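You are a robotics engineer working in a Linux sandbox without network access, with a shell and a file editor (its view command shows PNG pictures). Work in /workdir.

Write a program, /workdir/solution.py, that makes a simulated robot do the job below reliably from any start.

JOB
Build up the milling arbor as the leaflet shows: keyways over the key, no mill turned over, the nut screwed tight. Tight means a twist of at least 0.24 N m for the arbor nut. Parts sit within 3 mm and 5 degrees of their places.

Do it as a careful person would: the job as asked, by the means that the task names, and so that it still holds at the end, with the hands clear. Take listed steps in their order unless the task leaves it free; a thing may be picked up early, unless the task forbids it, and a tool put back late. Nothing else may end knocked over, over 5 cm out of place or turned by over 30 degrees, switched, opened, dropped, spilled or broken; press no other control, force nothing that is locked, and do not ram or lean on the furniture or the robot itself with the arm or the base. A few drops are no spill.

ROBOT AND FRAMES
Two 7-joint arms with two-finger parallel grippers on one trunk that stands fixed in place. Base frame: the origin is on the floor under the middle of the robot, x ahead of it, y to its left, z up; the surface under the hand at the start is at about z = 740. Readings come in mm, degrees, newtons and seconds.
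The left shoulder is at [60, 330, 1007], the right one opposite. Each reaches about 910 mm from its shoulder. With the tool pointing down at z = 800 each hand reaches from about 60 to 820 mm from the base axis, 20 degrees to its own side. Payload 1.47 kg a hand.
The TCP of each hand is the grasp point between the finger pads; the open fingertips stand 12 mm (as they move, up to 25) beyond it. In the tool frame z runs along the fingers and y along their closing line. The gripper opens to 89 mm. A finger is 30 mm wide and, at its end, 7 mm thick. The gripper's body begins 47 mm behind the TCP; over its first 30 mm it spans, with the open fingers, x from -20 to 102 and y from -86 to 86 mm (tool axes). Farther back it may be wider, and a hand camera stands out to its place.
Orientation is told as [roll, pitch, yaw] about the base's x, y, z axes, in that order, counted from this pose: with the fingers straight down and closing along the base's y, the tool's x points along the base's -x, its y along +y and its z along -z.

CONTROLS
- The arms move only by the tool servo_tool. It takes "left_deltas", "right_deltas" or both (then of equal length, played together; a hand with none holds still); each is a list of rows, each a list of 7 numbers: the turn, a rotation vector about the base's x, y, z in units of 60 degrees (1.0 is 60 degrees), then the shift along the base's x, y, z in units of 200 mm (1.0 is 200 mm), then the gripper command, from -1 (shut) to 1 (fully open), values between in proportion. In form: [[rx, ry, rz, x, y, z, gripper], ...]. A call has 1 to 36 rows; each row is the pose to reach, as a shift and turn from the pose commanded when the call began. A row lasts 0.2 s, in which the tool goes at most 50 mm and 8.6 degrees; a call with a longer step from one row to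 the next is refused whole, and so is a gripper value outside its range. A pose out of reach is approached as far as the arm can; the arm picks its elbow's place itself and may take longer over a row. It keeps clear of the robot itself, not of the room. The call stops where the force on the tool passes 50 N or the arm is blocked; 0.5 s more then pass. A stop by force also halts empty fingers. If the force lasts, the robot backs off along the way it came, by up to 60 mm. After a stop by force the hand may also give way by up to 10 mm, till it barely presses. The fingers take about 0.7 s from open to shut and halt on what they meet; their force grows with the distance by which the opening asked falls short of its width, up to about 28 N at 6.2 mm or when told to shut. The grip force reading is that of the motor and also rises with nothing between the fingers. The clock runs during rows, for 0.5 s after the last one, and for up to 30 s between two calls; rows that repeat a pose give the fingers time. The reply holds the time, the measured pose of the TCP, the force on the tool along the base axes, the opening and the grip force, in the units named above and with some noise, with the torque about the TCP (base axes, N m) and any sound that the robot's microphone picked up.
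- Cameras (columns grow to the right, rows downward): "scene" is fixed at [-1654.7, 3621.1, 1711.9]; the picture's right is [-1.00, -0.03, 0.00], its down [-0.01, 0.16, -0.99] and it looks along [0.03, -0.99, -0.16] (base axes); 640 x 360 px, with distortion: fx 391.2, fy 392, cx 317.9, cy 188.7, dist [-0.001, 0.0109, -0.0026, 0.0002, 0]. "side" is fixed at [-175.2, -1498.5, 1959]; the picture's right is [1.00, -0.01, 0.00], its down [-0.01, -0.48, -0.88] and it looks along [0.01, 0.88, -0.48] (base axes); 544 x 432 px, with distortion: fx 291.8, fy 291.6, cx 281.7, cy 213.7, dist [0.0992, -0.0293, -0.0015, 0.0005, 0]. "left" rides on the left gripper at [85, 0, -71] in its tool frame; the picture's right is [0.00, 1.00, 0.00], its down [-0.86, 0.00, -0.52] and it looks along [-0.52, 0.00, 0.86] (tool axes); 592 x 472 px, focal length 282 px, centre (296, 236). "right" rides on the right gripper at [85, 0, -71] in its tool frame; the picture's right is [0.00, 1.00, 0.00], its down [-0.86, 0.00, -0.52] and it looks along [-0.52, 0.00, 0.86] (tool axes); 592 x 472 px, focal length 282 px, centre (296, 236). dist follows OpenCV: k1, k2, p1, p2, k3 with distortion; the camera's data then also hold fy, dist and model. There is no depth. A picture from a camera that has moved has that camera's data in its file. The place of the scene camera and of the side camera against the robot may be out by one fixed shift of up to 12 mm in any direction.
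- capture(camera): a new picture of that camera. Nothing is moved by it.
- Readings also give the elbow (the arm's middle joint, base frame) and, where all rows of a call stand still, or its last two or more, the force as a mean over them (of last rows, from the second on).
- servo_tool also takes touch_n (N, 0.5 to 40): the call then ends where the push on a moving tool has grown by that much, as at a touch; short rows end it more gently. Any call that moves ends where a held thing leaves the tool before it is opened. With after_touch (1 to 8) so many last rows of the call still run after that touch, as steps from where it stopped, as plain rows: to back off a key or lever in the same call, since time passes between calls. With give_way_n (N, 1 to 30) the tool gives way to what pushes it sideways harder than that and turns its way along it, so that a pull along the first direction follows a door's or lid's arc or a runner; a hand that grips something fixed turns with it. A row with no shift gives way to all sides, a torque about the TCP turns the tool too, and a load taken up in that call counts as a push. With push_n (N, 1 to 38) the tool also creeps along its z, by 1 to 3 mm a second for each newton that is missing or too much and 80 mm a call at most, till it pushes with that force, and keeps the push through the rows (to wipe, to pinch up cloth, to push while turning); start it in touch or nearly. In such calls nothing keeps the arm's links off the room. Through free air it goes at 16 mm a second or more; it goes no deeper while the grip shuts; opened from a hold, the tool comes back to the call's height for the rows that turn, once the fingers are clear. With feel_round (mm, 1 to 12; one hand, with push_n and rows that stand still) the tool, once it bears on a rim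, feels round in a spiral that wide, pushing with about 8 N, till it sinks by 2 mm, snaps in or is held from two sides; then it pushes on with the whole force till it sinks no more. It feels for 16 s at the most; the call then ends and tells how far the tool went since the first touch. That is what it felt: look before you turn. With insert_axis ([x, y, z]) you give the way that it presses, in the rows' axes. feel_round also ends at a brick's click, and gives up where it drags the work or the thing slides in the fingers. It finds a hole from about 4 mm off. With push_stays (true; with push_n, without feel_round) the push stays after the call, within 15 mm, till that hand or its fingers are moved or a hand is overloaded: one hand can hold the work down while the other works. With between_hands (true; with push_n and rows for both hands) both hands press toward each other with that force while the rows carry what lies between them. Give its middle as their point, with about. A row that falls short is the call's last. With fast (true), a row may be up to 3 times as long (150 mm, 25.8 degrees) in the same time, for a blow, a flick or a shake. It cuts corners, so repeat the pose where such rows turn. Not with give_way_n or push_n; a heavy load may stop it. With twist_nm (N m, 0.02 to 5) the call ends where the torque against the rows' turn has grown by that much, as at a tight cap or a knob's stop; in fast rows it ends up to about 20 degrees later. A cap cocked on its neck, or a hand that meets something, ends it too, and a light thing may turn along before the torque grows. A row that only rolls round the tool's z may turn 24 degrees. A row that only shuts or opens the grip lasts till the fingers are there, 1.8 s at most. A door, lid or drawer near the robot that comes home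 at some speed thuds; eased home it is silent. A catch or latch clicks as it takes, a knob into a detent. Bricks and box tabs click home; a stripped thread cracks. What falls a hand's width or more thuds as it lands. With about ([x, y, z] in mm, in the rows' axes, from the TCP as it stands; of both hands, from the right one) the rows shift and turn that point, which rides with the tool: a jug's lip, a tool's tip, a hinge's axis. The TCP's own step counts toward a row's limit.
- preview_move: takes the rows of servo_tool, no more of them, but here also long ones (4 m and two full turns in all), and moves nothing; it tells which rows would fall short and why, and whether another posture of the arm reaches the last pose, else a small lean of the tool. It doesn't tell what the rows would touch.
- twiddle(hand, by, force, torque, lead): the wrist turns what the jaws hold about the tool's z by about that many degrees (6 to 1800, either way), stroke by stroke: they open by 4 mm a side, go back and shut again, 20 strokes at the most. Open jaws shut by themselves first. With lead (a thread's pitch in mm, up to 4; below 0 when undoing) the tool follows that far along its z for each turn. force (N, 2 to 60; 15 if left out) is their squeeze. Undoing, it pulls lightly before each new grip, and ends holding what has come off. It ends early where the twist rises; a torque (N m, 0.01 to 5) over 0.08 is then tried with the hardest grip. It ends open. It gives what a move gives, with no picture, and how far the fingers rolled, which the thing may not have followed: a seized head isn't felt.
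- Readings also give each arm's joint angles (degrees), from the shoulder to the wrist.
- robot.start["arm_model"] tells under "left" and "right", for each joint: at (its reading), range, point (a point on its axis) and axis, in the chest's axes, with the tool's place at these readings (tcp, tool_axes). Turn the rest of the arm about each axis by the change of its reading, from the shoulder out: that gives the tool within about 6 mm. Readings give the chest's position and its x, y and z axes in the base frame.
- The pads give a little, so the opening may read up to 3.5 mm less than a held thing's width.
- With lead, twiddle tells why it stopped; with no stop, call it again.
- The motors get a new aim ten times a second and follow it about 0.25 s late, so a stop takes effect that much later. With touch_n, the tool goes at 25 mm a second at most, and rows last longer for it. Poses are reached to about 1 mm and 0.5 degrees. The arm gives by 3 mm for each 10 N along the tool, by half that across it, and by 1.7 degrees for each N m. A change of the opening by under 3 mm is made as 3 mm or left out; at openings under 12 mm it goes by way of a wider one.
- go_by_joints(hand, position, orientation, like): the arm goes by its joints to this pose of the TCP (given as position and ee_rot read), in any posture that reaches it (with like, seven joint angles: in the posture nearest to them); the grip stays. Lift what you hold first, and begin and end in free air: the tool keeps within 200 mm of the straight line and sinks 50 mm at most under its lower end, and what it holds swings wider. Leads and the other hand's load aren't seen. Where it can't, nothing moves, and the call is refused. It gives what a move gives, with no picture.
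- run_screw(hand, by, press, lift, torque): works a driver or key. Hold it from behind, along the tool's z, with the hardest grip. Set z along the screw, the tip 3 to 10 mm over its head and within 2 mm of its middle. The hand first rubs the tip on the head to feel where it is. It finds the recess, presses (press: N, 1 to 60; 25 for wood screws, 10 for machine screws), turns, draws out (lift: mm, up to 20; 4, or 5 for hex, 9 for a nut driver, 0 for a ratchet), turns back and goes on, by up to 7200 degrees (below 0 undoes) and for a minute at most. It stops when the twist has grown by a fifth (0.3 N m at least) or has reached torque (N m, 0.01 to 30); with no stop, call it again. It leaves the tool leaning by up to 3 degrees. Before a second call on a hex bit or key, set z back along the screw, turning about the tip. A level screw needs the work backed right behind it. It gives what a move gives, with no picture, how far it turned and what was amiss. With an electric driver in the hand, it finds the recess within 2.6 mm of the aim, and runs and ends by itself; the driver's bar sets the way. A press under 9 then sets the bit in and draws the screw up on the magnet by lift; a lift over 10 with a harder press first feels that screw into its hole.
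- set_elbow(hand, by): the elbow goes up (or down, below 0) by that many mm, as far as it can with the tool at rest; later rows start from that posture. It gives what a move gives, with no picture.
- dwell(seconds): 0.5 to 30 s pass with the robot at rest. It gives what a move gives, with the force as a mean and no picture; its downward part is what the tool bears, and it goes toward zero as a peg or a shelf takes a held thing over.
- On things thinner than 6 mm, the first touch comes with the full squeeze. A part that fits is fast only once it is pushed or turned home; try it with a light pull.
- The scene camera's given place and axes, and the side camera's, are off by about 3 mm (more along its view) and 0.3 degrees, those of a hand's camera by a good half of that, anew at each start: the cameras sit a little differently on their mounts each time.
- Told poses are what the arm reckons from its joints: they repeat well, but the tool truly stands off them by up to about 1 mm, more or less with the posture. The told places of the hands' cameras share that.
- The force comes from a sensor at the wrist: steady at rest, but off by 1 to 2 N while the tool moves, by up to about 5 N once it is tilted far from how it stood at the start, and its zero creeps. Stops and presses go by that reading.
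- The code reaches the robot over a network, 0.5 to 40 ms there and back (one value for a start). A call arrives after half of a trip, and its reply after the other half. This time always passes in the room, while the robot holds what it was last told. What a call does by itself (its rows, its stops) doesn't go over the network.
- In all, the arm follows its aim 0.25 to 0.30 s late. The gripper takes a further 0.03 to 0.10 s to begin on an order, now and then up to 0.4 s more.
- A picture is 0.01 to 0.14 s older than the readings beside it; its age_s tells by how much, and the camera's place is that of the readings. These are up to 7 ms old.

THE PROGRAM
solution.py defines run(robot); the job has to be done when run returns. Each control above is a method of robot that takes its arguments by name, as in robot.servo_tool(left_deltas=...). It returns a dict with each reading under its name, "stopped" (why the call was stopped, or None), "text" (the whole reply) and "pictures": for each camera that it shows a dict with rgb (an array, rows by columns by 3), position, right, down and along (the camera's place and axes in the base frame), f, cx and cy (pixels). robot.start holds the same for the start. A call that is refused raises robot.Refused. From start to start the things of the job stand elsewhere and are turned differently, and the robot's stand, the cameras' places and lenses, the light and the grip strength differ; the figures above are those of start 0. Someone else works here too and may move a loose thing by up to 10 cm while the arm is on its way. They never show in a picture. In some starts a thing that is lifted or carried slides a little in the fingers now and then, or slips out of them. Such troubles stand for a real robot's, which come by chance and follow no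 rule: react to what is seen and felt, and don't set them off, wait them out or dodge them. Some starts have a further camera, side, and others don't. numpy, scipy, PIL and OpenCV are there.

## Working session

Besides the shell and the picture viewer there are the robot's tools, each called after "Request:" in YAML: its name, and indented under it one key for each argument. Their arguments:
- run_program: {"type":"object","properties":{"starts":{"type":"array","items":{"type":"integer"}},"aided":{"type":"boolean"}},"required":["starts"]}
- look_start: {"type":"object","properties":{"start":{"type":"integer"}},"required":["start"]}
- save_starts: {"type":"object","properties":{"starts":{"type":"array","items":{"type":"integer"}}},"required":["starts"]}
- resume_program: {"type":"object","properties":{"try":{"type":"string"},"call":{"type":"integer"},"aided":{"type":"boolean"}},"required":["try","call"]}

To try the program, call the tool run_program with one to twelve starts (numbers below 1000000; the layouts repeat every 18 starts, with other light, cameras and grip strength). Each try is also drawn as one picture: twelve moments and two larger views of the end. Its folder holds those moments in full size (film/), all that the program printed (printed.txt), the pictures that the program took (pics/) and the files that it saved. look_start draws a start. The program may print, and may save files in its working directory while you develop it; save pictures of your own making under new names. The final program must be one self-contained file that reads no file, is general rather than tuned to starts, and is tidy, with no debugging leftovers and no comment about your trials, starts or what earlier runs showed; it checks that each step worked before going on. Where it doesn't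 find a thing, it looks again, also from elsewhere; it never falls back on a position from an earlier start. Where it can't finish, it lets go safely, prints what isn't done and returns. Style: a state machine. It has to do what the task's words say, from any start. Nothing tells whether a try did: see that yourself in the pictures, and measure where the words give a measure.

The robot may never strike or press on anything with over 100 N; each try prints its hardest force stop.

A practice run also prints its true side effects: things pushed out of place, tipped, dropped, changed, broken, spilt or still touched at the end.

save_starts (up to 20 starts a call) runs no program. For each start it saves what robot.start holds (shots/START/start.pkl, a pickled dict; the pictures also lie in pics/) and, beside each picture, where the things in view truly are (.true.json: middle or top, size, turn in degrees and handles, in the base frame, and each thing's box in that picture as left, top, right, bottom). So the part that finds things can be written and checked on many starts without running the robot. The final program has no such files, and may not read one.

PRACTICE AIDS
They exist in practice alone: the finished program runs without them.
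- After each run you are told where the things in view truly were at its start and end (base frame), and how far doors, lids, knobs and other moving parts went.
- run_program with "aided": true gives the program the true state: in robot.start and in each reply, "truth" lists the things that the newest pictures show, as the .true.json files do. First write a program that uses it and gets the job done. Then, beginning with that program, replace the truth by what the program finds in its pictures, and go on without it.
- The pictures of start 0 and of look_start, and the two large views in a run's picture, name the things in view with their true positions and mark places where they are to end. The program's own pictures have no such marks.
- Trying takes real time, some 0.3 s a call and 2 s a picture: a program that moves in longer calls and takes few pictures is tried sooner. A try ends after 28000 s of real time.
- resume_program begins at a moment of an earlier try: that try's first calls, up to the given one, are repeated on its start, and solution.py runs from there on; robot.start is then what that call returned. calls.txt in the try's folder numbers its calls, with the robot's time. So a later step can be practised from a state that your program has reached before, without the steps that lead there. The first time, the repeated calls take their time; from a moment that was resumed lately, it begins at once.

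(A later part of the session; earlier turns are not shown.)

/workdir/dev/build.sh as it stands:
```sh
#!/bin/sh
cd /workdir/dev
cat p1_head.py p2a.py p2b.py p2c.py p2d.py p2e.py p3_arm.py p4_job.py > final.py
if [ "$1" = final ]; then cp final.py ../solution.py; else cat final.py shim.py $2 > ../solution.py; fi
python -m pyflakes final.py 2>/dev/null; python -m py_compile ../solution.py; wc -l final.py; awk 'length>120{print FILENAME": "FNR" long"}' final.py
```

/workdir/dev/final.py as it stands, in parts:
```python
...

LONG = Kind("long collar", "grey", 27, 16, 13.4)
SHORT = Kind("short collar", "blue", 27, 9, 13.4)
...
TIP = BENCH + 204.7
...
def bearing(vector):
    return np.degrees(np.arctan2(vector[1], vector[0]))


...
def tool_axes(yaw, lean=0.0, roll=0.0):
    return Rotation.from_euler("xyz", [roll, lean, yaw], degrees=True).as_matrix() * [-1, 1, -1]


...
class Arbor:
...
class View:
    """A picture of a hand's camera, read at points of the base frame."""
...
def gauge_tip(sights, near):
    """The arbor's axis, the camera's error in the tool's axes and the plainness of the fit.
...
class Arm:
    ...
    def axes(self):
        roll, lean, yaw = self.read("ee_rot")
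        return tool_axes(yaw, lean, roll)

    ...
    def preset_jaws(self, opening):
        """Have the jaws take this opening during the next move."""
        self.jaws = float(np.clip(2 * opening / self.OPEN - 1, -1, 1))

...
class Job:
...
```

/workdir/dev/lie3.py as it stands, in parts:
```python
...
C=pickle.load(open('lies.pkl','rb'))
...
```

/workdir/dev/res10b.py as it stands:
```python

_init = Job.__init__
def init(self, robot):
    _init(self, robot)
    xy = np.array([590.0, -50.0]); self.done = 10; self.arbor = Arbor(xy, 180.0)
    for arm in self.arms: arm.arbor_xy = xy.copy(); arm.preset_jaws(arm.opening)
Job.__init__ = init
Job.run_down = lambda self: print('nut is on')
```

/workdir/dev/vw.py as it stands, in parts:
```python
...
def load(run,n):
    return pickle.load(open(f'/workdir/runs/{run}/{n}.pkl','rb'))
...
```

```bash
cd /workdir; grep "^STATE\|^=\|MISHAP" runs/049_start1040/log.txt | sed -E "s/array//g; s/long collar/LC/g; s/= parts.*\) \[/= parts [/" | grep -v "STATE choose\|STATE inspect\|STATE survey\|STATE recover" | cut -c1-140 | head -64
```

```text
= parts [('long ', 646.0, -62.0), ('arbor', 462.0, -30.0)]
= way [645.5 -62. ] None right right 150.0 -16.0 72.5
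= find_face inspect LC [651.49 -62.99] sc 0.934 kw 81.8 pl 0.77  off [ 5.99 -0.99] TRUE ([647.0, -62.0, 748.0], 'kw', 80.0, 'tilt', 0)
= find_lie inspect LC [650.46 -62.19 749.1 ] tilt 5 toward -37 pl 0.69 TRUE ([647.0, -62.0, 748.0], 'kw', 80.0, 'tilt', 0)
= find_face inspect LC [651.47 -62.99] sc 0.932 kw 81.7 pl 0.77  off [ 1.   -0.81] TRUE ([647.0, -62.0, 748.0], 'kw', 80.0, 'tilt', 0)
STATE drag 10 LC 
= parts [('long ', 648.0, -62.0), ('arbor', 464.0, -30.0)]
= way [648.5 -62. ] None left right 160.0 -12.0 60.7
= find_face inspect LC [654.73 -61.2 ] sc 0.950 kw 69.7 pl 0.78  off [6.23 0.8 ] TRUE ([651.0, -61.0, 748.0], 'kw', 67.0, 'tilt', 0)
= find_lie inspect LC [659.73 -62.92 754.28] tilt 35 toward 345 pl 0.68 TRUE ([651.0, -61.0, 748.0], 'kw', 67.0, 'tilt', 0)
STATE push_off 10 LC 
STATE drag 10 LC 
= parts [('long ', 652.0, -66.0), ('arbor', 464.0, -30.0)]
= way [651.5 -66.5] None left right 140.0 -20.0 64.2
= find_face inspect LC [658.7  -67.98] sc 0.935 kw 69.2 pl 0.82  off [ 7.2  -1.48] TRUE ([654.0, -66.0, 748.0], 'kw', 68.0, 'tilt', 0)
= way [658.7  -67.98] 69.17311371447829 right right -180.0 -8.0 45.4
= find_face inspect LC [657.43 -65.31] sc 0.956 kw 69.5 pl 0.79  off [-1.27  2.67] TRUE ([654.0, -66.0, 748.0], 'kw', 68.0, 'tilt', 0)
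= find_lie inspect LC [662.3  -65.38 754.1 ] tilt 33 toward -1 pl 0.74 TRUE ([654.0, -66.0, 748.0], 'kw', 68.0, 'tilt', 0)
STATE push_off 10 LC 
STATE drag 10 LC 
= parts [('long ', 678.0, -118.0), ('arbor', 464.0, -30.0)]
= way [ 678.5 -117.5] None left right 130.0 0 1.0
= find_face inspect LC [ 685.53 -119.31] sc 0.933 kw 69.8 pl 0.77  off [ 7.03 -1.81] TRUE ([682.0, -117.0, 748.0], 'kw', 68.0, 'tilt', 0)
= find_lie inspect LC [ 688.01 -122.06  753.22] tilt 27 toward 312 pl 0.70 TRUE ([682.0, -117.0, 748.0], 'kw', 68.0, 'tilt', 0)
STATE push_off 10 LC 
= parts [('long ', 680.0, -119.0), ('arbor', 464.0, -30.0)]
= way [ 680. -119.] None left right -80.0 0 6.7
= find_face inspect LC [ 679.13 -117.18] sc 0.947 kw 70.2 pl 0.83  off [-0.87  1.82] TRUE ([682.0, -117.0, 748.0], 'kw', 68.0, 'tilt', 0)
= way [ 679.13 -117.18] 70.17767225187555 right right 80.0 0 11.2
= find_face inspect LC [ 684.74 -122.01] sc 0.949 kw 66.5 pl 0.74  off [ 5.61 -4.83] TRUE ([682.0, -117.0, 748.0], 'kw', 68.0, 'tilt', 0)
= find_lie inspect LC [ 683.59 -125.63  753.24] tilt 27 toward 260 pl 0.70 TRUE ([682.0, -117.0, 748.0], 'kw', 68.0, 'tilt', 0)
STATE push_off 10 LC 
= parts [('long ', 678.0, -118.0), ('arbor', 464.0, -30.0)]
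= way [ 678.5 -117.5] None left right -80.0 0 8.8
= find_face inspect LC [ 679.27 -117.24] sc 0.937 kw 70.6 pl 0.86  off [0.77 0.26] TRUE ([682.0, -117.0, 748.0], 'kw', 68.0, 'tilt', 0)
= way [ 679.27 -117.24] 70.63812179665626 right right -130.0 0 12.7
= find_face inspect LC [ 681.48 -115.25] sc 0.928 kw -37.7 pl 0.73  off [2.22 2.  ] TRUE ([682.0, -117.0, 748.0], 'kw', 68.0, 'tilt', 0)
= find_lie inspect LC [ 684.3  -112.36  753.55] tilt 29 toward 61 pl 0.69 TRUE ([682.0, -117.0, 748.0], 'kw', 68.0, 'tilt', 0)
STATE push_off 10 LC 
= parts [('long ', 678.0, -116.0), ('arbor', 464.0, -29.0)]
= way [ 678.5 -116. ] None left right -80.0 0 10.0
= find_face inspect LC [ 679.22 -117.42] sc 0.933 kw 70.2 pl 0.88  off [ 0.72 -1.42] TRUE ([682.0, -117.0, 748.0], 'kw', 68.0, 'tilt', 0)
= way [ 679.22 -117.42] 70.22376144459406 right right 40.0 0 19.8
= find_face inspect LC [ 682.25 -122.42] sc 0.948 kw 67.4 pl 0.86  off [ 3.03 -5.01] TRUE ([682.0, -117.0, 748.0], 'kw', 68.0, 'tilt', 0)
STATE grasp 10 LC 
= find_face grasp LC [ 682.52 -124.76] sc 0.932 kw 67.9 pl 1.00  off [ 0.27 -2.34] TRUE ([684.0, -118.0, 748.0], 'kw', 69.0, 'tilt', 0)
STATE carry 10 LC ('bottom 777.8', ([ 0.93, -0.  ,  9.39]), '28.1')
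= find_face carry LC [590.3  -47.51] sc 0.928 kw -177.3 pl 0.83  off [0.76 2.42] TRUE ([586.0, -47.0, 963.0], 'kw', -176.0, 'tilt', 0)
MISHAP carry LC it has shifted in the fingers [588.7 -49.5 980. ] bottom 954.6
STATE ferry 10 LC ('bottom 960.8', ([ 0.93, -0.  ,  9.39]), '28.1')
= way [ 590.89 -180.84] 157.88097686427642 right right -50.0 0 0.0
= find_face inspect LC [ 585.26 -178.23] sc 0.940 kw 158.6 pl 0.85  off [-5.63  2.6 ] TRUE ([589.0, -176.0, 748.0], 'kw', 159.0, 'tilt', 0)
STATE grasp 10 LC 
= find_face grasp LC [ 582.9  -179.64] sc 0.933 kw 161.0 pl 0.83  off [-2.36 -1.41] TRUE ([587.0, -178.0, 748.0], 'kw', 160.0, 'tilt', 0)
STATE carry 10 LC ('bottom 778.0', ([-0.07, -0.  ,  9.6 ]), '209.5')
= find_face carry LC [588.44 -51.86] sc 0.920 kw 166.3 pl 0.77  off [-1.64 -1.94] TRUE ([592.0, -50.0, 963.0], 'kw', -177.0, 'tilt', 0)
MISHAP carry LC it has shifted in the fingers [590.  -49.9 980.4] bottom 954.8
STATE ferry 10 LC ('bottom 961.3', ([-0.07, -0.  ,  9.6 ]), '209.5')
= way [ 590.95 -179.78] 159.59389049668263 right right -50.0 0 0.0
= find_face inspect LC [ 589.4  -181.65] sc 0.949 kw 159.9 pl 0.88  off [-1.55 -1.87] TRUE ([593.0, -180.0, 748.0], 'kw', 160.0, 'tilt', 0)
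STATE grasp 10 LC 
= find_face grasp LC [ 586.73 -182.72] sc 0.930 kw 160.3 pl 0.85  off [-2.67 -1.07] TRUE ([591.0, -181.0, 748.0], 'kw', 160.0, 'tilt', 0)
STATE carry 10 LC ('bottom 778.0', ([ 1.04, -0.  ,  9.5 ]), '210.0')
MISHAP carry LC the right hand lost its load [ 589.5 -181.7  954.8] bottom 929.3
```

```bash
cd /workdir; cat > dev/cal.py <<'E'
import sys,glob,json; sys.path.insert(0,'/workdir/dev')
from final import *
from PIL import Image
run,y=sys.argv[1],float(sys.argv[2]); out={}
M=np.array([[0,1,0],[-0.857,0,-0.515],[-0.515,0,0.857]])
for h in ('left','right'):
    S=[]
    for f in sorted(glob.glob(f'/workdir/runs/{run}/pics/*_{h}.json'))[1:]:
        d=json.load(open(f))
        if abs(d['position'][2]-(TIP+18+71))<14 and len(S)<5:
            d['rgb']=np.array(Image.open(f[:-5]+'.png').convert('RGB')); v=View(d)
            A=v.axes.T@M; S.append((v,tool_axes(bearing(-A[:2,0]))))
    xy,sh,pl=gauge_tip(S,np.array([590.,y])); out[h]=(xy.round(2).tolist(),sh.round(2).tolist()); print(h,out[h],round(pl,2),file=sys.stderr)
print(f'''
_init = Job.__init__
def init(self, robot):
    _init(self, robot); C = {out}
    self.done = 10; self.arbor = Arbor(np.array([590.0, {y}]), 180.0)
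    for arm in self.arms: arm.arbor_xy, arm.camera_shift = map(np.array, C[arm.name]); arm.preset_jaws(arm.opening)
Job.__init__ = init
Job.advance = lambda self: print('collar is on')
''')
E
python3 dev/cal.py 047_start1039 150 > dev/res10a.py; python3 dev/cal.py 047_start1040 -50 > dev/res10b.py; dev/build.sh dev res10a.py
```

```text
1529 final.pyleft ([589.9, 150.54], [-2.94, 0.6, -3.81]) 0.71
Traceback (most recent call last):
  File "/workdir/dev/cal.py", line 13, in <module>
    xy,sh,pl=gauge_tip(S,np.array([590.,y])); out[h]=(xy.round(2).tolist(),sh.round(2).tolist()); print(h,out[h],round(pl,2),file=sys.stderr)
             ~~~~~~~~~^^^^^^^^^^^^^^^^^^^^^^
  File "/workdir/dev/final.py", line 535, in gauge_tip
    fit = max((climb(seen, rough(depth), [0.3] * 5) for depth in (-7.5, -4.5, -1.5, 1.5, 4.5)), key=seen)
  File "/workdir/dev/final.py", line 535, in <genexpr>
    fit = max((climb(seen, rough(depth), [0.3] * 5) for depth in (-7.5, -4.5, -1.5, 1.5, 4.5)), key=seen)
                           ~~~~~^^^^^^^
  File "/workdir/dev/final.py", line 528, in rough
    place, error = np.unravel_index(total.argmax(), total.shape)
                                    ^^^^^^^^^^^^
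AttributeError: 'int' object has no attribute 'argmax'
left ([590.01, -49.75], [0.75, -2.0, -0.59]) 0.71
right ([590.4, -51.71], [-0.13, 2.37, -3.33]) 0.54
```

Request:
resume_program:
  try: "047_start1039"
  call: 591
  aided: true

```text
start 1039: the program ran to its end; ended at 1749 s after 479 calls; force stops 0; side effects: none; picture: runs/050_start1039/film.png
truly, at the start (base frame, mm): long collar middle [417.0, 57.0, 748.0], turned -11.0 degrees; side mill middle [483.0, -52.0, 745.0], turned -145.0 degrees; short collar middle [634.0, 313.0, 744.0], turned 46.0 degrees; slab mill middle [477.0, 171.0, 750.0], turned -156.0 degrees; short collar middle [488.0, 246.0, 744.0], turned 70.0 degrees; side mill middle [686.0, -167.0, 745.0], turned -155.0 degrees; long collar middle [674.0, 122.0, 748.0], turned -10.0 degrees; angle mill middle [620.0, -86.0, 745.0], turned -173.0 degrees; short collar middle [444.0, 508.0, 744.0], turned 93.0 degrees; running bush middle [522.0, 87.0, 751.0], turned -158.0 degrees; long collar middle [591.0, 483.0, 748.0], turned 70.0 degrees; arbor nut middle [565.0, 394.0, 747.0], turned -6.0 degrees
truly, at the end (base frame, mm): long collar middle [871.0, -51.0, 754.0], turned -20.0 degrees; side mill middle [590.0, 150.0, 807.0], turned -91.0 degrees; slab mill middle [590.0, 150.0, 831.0], turned -92.0 degrees; side mill middle [590.0, 150.0, 855.0], turned -88.0 degrees; angle mill middle [590.0, 150.0, 881.0], turned -90.0 degrees; running bush middle [590.0, 150.0, 907.0], turned -88.0 degrees; arbor nut middle [565.0, 394.0, 747.0], turned -6.0 degrees; cover nut middle [570.0, -530.0, 747.0], turned 90.0 degrees; wear plate middle [560.0, -660.0, 759.0], turned -90.0 degrees; cover nut middle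 [640.0, -530.0, 747.0], turned 90.0 degrees; plate rest middle [560.0, -660.0, 748.0], turned -90.0 degrees
long collar: it is not where it was seen
long collar: it is not where it was seen
long collar: it is not where it was seen
long collar: it is not where it was seen
long collar: it is not where it was seen
long collar: it is not where it was seen
long collar: it is not where it was seen
long collar: it is not where it was seen
long collar: it is not where it was seen
long collar: it is not where it was seen
long collar: it is not where it was seen
long collar: it is not where it was seen
long collar: it is not where it was seen
long collar: it is not where it was seen
Not done: long collar, side mill, short collar, slab mill, short collar, side mill, long collar, angle mill, short collar, running bush, long collar, arbor nut
```

```bash
cd /workdir; dev/build.sh dev res10b.py
```

```text
1529 final.py
```

Request:
resume_program:
  try: "047_start1040"
  call: 646
  aided: true

```text
start 1040: the program ran to its end; ended at 1672 s after 290 calls; force stops 3, the hardest at 80 N; side effects: none; picture: runs/051_start1040/film.png
truly, at the start (base frame, mm): long collar middle [713.0, 281.0, 748.0], turned 139.0 degrees; side mill middle [556.0, -431.0, 745.0], turned -22.0 degrees; short collar middle [730.0, 131.0, 744.0], turned -30.0 degrees; slab mill middle [717.0, -412.0, 750.0], turned -163.0 degrees; short collar middle [671.0, 19.0, 744.0], turned -101.0 degrees; side mill middle [376.0, -250.0, 745.0], turned 108.0 degrees; long collar middle [688.0, -44.0, 748.0], turned 172.0 degrees; angle mill middle [596.0, -221.0, 745.0], turned -99.0 degrees; short collar middle [588.0, 65.0, 744.0], turned 36.0 degrees; running bush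 middle [500.0, -181.0, 751.0], turned -36.0 degrees; long collar middle [378.0, 244.0, 748.0], turned 39.0 degrees; arbor nut middle [468.0, -31.0, 747.0], turned -152.0 degrees
truly, at the end (base frame, mm): side mill middle [590.0, -50.0, 855.0], turned -87.0 degrees; side mill middle [590.0, -50.0, 807.0], turned -87.0 degrees; long collar middle [659.0, -76.0, 748.0], turned 170.0 degrees; angle mill middle [590.0, -50.0, 881.0], turned -90.0 degrees; running bush middle [590.0, -50.0, 907.0], turned -90.0 degrees; arbor nut middle [468.0, -31.0, 747.0], turned -152.0 degrees
long collar: the fingers have no room beside it
long collar: the fingers have no room beside it
long collar: the right hand did not get to [659. -77. 788.]
long collar: the right hand did not get to [659. -77. 788.]
long collar: the right hand was stopped: stopped in row 3 (right hand): the force on the tool passed its limit at 52 N (the readings are from after the stop); the commanded pose is now the measured one
long collar: the right hand did not get to [660. -77. 788.]
long collar: the right hand did not get to [659. -77. 788.]
long collar: the right hand did not get to [659. -77. 788.]
long collar: the right hand was stopped: stopped in row 3 (right hand): the force on the tool passed its limit at 80 N (the readings are from after the stop); the commanded pose is now the measured one
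long collar: the right hand was stopped: stopped in row 3 (right hand): the force on the tool passed its limit at 51 N (the readings are from after the stop); the commanded pose is now the measured one
long collar: the right hand did not get to [659. -77. 788.]
Not done: long collar, arbor nut
```

```bash
cd /workdir; dev/build.sh final; for d in $(ls -d runs/* | tail -2); do echo $d; grep "^STATE\|^= find\|^= key\|MISHAP" $d/log.txt | sed -E "s/array//g; s/long collar/LC/g; s/off \[[^]]*\]//" | grep -v "STATE choose\|STATE inspect\|STATE survey\|STATE recover" | cut -c1-125 | head -22; done
```

```text
1529 final.py
runs/050_start1039
= find_face inspect LC [ 808.83 -685.07] sc 0.986 kw 156.3 pl 0.47   TRUE ([871.0, -51.0, 754.0], 'kw', -110.0, 'tilt', 90)
= find_lie inspect LC [ 823.1  -678.5   763.69] tilt 89 toward 270 pl 0.31 TRUE ([871.0, -51.0, 754.0], 'kw', -110.0, 'tilt',
= find_face inspect LC [ 810.47 -689.85] sc 0.976 kw -130.7 pl 0.44   TRUE ([871.0, -51.0, 754.0], 'kw', -110.0, 'tilt', 90)
= find_face inspect LC [ 808.26 -685.76] sc 0.992 kw 153.3 pl 0.46   TRUE ([871.0, -51.0, 754.0], 'kw', -110.0, 'tilt', 90)
= find_lie inspect LC [ 823.65 -678.37  763.62] tilt 89 toward 280 pl 0.28 TRUE ([871.0, -51.0, 754.0], 'kw', -110.0, 'tilt',
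= find_face inspect LC [ 812.17 -681.88] sc 0.990 kw -76.2 pl 0.40   TRUE ([871.0, -51.0, 754.0], 'kw', -110.0, 'tilt', 90)
= find_face inspect LC [ 808.84 -685.17] sc 0.977 kw 159.2 pl 0.47   TRUE ([871.0, -51.0, 754.0], 'kw', -110.0, 'tilt', 90)
= find_lie inspect LC [ 811.15 -678.67  763.67] tilt 89 toward 271 pl 0.32 TRUE ([871.0, -51.0, 754.0], 'kw', -110.0, 'tilt',
= find_face inspect LC [ 808.83 -685.13] sc 0.974 kw 159.5 pl 0.47   TRUE ([871.0, -51.0, 754.0], 'kw', -110.0, 'tilt', 90)
= find_face inspect LC [ 808.4  -685.56] sc 0.935 kw -46.4 pl 0.47   TRUE ([871.0, -51.0, 754.0], 'kw', -110.0, 'tilt', 90)
= find_lie inspect LC [ 823.96 -685.52  763.73] tilt 30 toward 295 pl 0.27 TRUE ([871.0, -51.0, 754.0], 'kw', -110.0, 'tilt',
= find_face inspect LC [ 811.53 -691.99] sc 0.956 kw -133.3 pl 0.44   TRUE ([871.0, -51.0, 754.0], 'kw', -110.0, 'tilt', 90)
= find_face inspect LC [ 804.09 -680.1 ] sc 0.956 kw 156.8 pl 0.48   TRUE ([871.0, -51.0, 754.0], 'kw', -110.0, 'tilt', 90)
= find_lie inspect LC [ 827.27 -678.82  764.02] tilt 86 toward 269 pl 0.32 TRUE ([871.0, -51.0, 754.0], 'kw', -110.0, 'tilt',
= find_face inspect LC [ 822.32 -683.64] sc 1.003 kw -161.8 pl 0.39   TRUE ([871.0, -51.0, 754.0], 'kw', -110.0, 'tilt', 90)
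= find_face inspect LC [ 808.19 -687.16] sc 0.977 kw 151.1 pl 0.46   TRUE ([871.0, -51.0, 754.0], 'kw', -110.0, 'tilt', 90)
= find_lie inspect LC [ 819.66 -684.17  763.87] tilt 87 toward 1 pl 0.29 TRUE ([871.0, -51.0, 754.0], 'kw', -110.0, 'tilt', 9
= find_face inspect LC [ 808.15 -687.12] sc 0.974 kw 151.6 pl 0.46   TRUE ([871.0, -51.0, 754.0], 'kw', -110.0, 'tilt', 90)
= find_face inspect LC [ 807.07 -686.22] sc 0.978 kw 158.0 pl 0.47   TRUE ([871.0, -51.0, 754.0], 'kw', -110.0, 'tilt', 90)
= find_lie inspect LC [ 821.75 -679.94  763.7 ] tilt 89 toward 270 pl 0.30 TRUE ([871.0, -51.0, 754.0], 'kw', -110.0, 'tilt',
= find_face inspect LC [ 808.02 -690.69] sc 0.944 kw -137.4 pl 0.44   TRUE ([871.0, -51.0, 754.0], 'kw', -110.0, 'tilt', 90)
= find_face inspect LC [ 806.5  -686.68] sc 0.932 kw 152.5 pl 0.48   TRUE ([871.0, -51.0, 754.0], 'kw', -110.0, 'tilt', 90)
runs/051_start1040
= find_face inspect LC [648.02 -63.24] sc 0.993 kw -166.0 pl 0.69   TRUE ([647.0, -62.0, 748.0], 'kw', 80.0, 'tilt', 0)
= find_lie inspect LC [646.8  -63.13 748.02] tilt 0 toward 186 pl 0.78 TRUE ([647.0, -62.0, 748.0], 'kw', 80.0, 'tilt', 0)
= find_face inspect LC [648.04 -63.23] sc 0.994 kw -166.1 pl 0.69   TRUE ([647.0, -62.0, 748.0], 'kw', 80.0, 'tilt', 0)
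STATE drag 10 LC 
= find_face inspect LC [652.72 -63.04] sc 0.978 kw 80.3 pl 0.79   TRUE ([652.0, -62.0, 748.0], 'kw', 80.0, 'tilt', 0)
= find_lie inspect LC [652.54 -62.85 748.2 ] tilt 1 toward 7 pl 0.81 TRUE ([652.0, -62.0, 748.0], 'kw', 80.0, 'tilt', 0)
= find_face inspect LC [652.72 -63.03] sc 0.979 kw 79.6 pl 0.79   TRUE ([652.0, -62.0, 748.0], 'kw', 80.0, 'tilt', 0)
STATE drag 10 LC 
= find_face inspect LC [658.97 -77.4 ] sc 0.953 kw 79.9 pl 0.81   TRUE ([659.0, -76.0, 748.0], 'kw', 80.0, 'tilt', 0)
STATE grasp 10 LC 
MISHAP grasp LC the right hand did not get to [659. -77. 788.] [660.8 -75.6 795.7] 
= find_face inspect LC [659.33 -77.27] sc 0.989 kw -180.0 pl 0.73   TRUE ([659.0, -76.0, 748.0], 'kw', 80.0, 'tilt', 0)
= find_lie inspect LC [659.11 -77.33 748.01] tilt 0 toward 6 pl 0.80 TRUE ([659.0, -76.0, 748.0], 'kw', 80.0, 'tilt', 0)
= find_face inspect LC [659.29 -77.29] sc 0.985 kw -179.8 pl 0.73   TRUE ([659.0, -76.0, 748.0], 'kw', 80.0, 'tilt', 0)
= find_face inspect LC [658.77 -77.24] sc 0.961 kw 78.8 pl 0.83   TRUE ([659.0, -76.0, 748.0], 'kw', 80.0, 'tilt', 0)
STATE grasp 10 LC 
MISHAP grasp LC the right hand did not get to [659. -77. 788.] [660.8 -75.7 795.7] 
= find_face inspect LC [659.16 -77.37] sc 0.953 kw 79.8 pl 0.81   TRUE ([659.0, -76.0, 748.0], 'kw', 80.0, 'tilt', 0)
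STATE grasp 10 LC 
MISHAP grasp LC the right hand was stopped: stopped in row 3 (right hand): the force on the tool passed its limit at 52 N (th
= find_face inspect LC [659.67 -77.14] sc 0.977 kw 79.2 pl 0.82   TRUE ([659.0, -76.0, 748.0], 'kw', 80.0, 'tilt', 0)
STATE grasp 10 LC 
```

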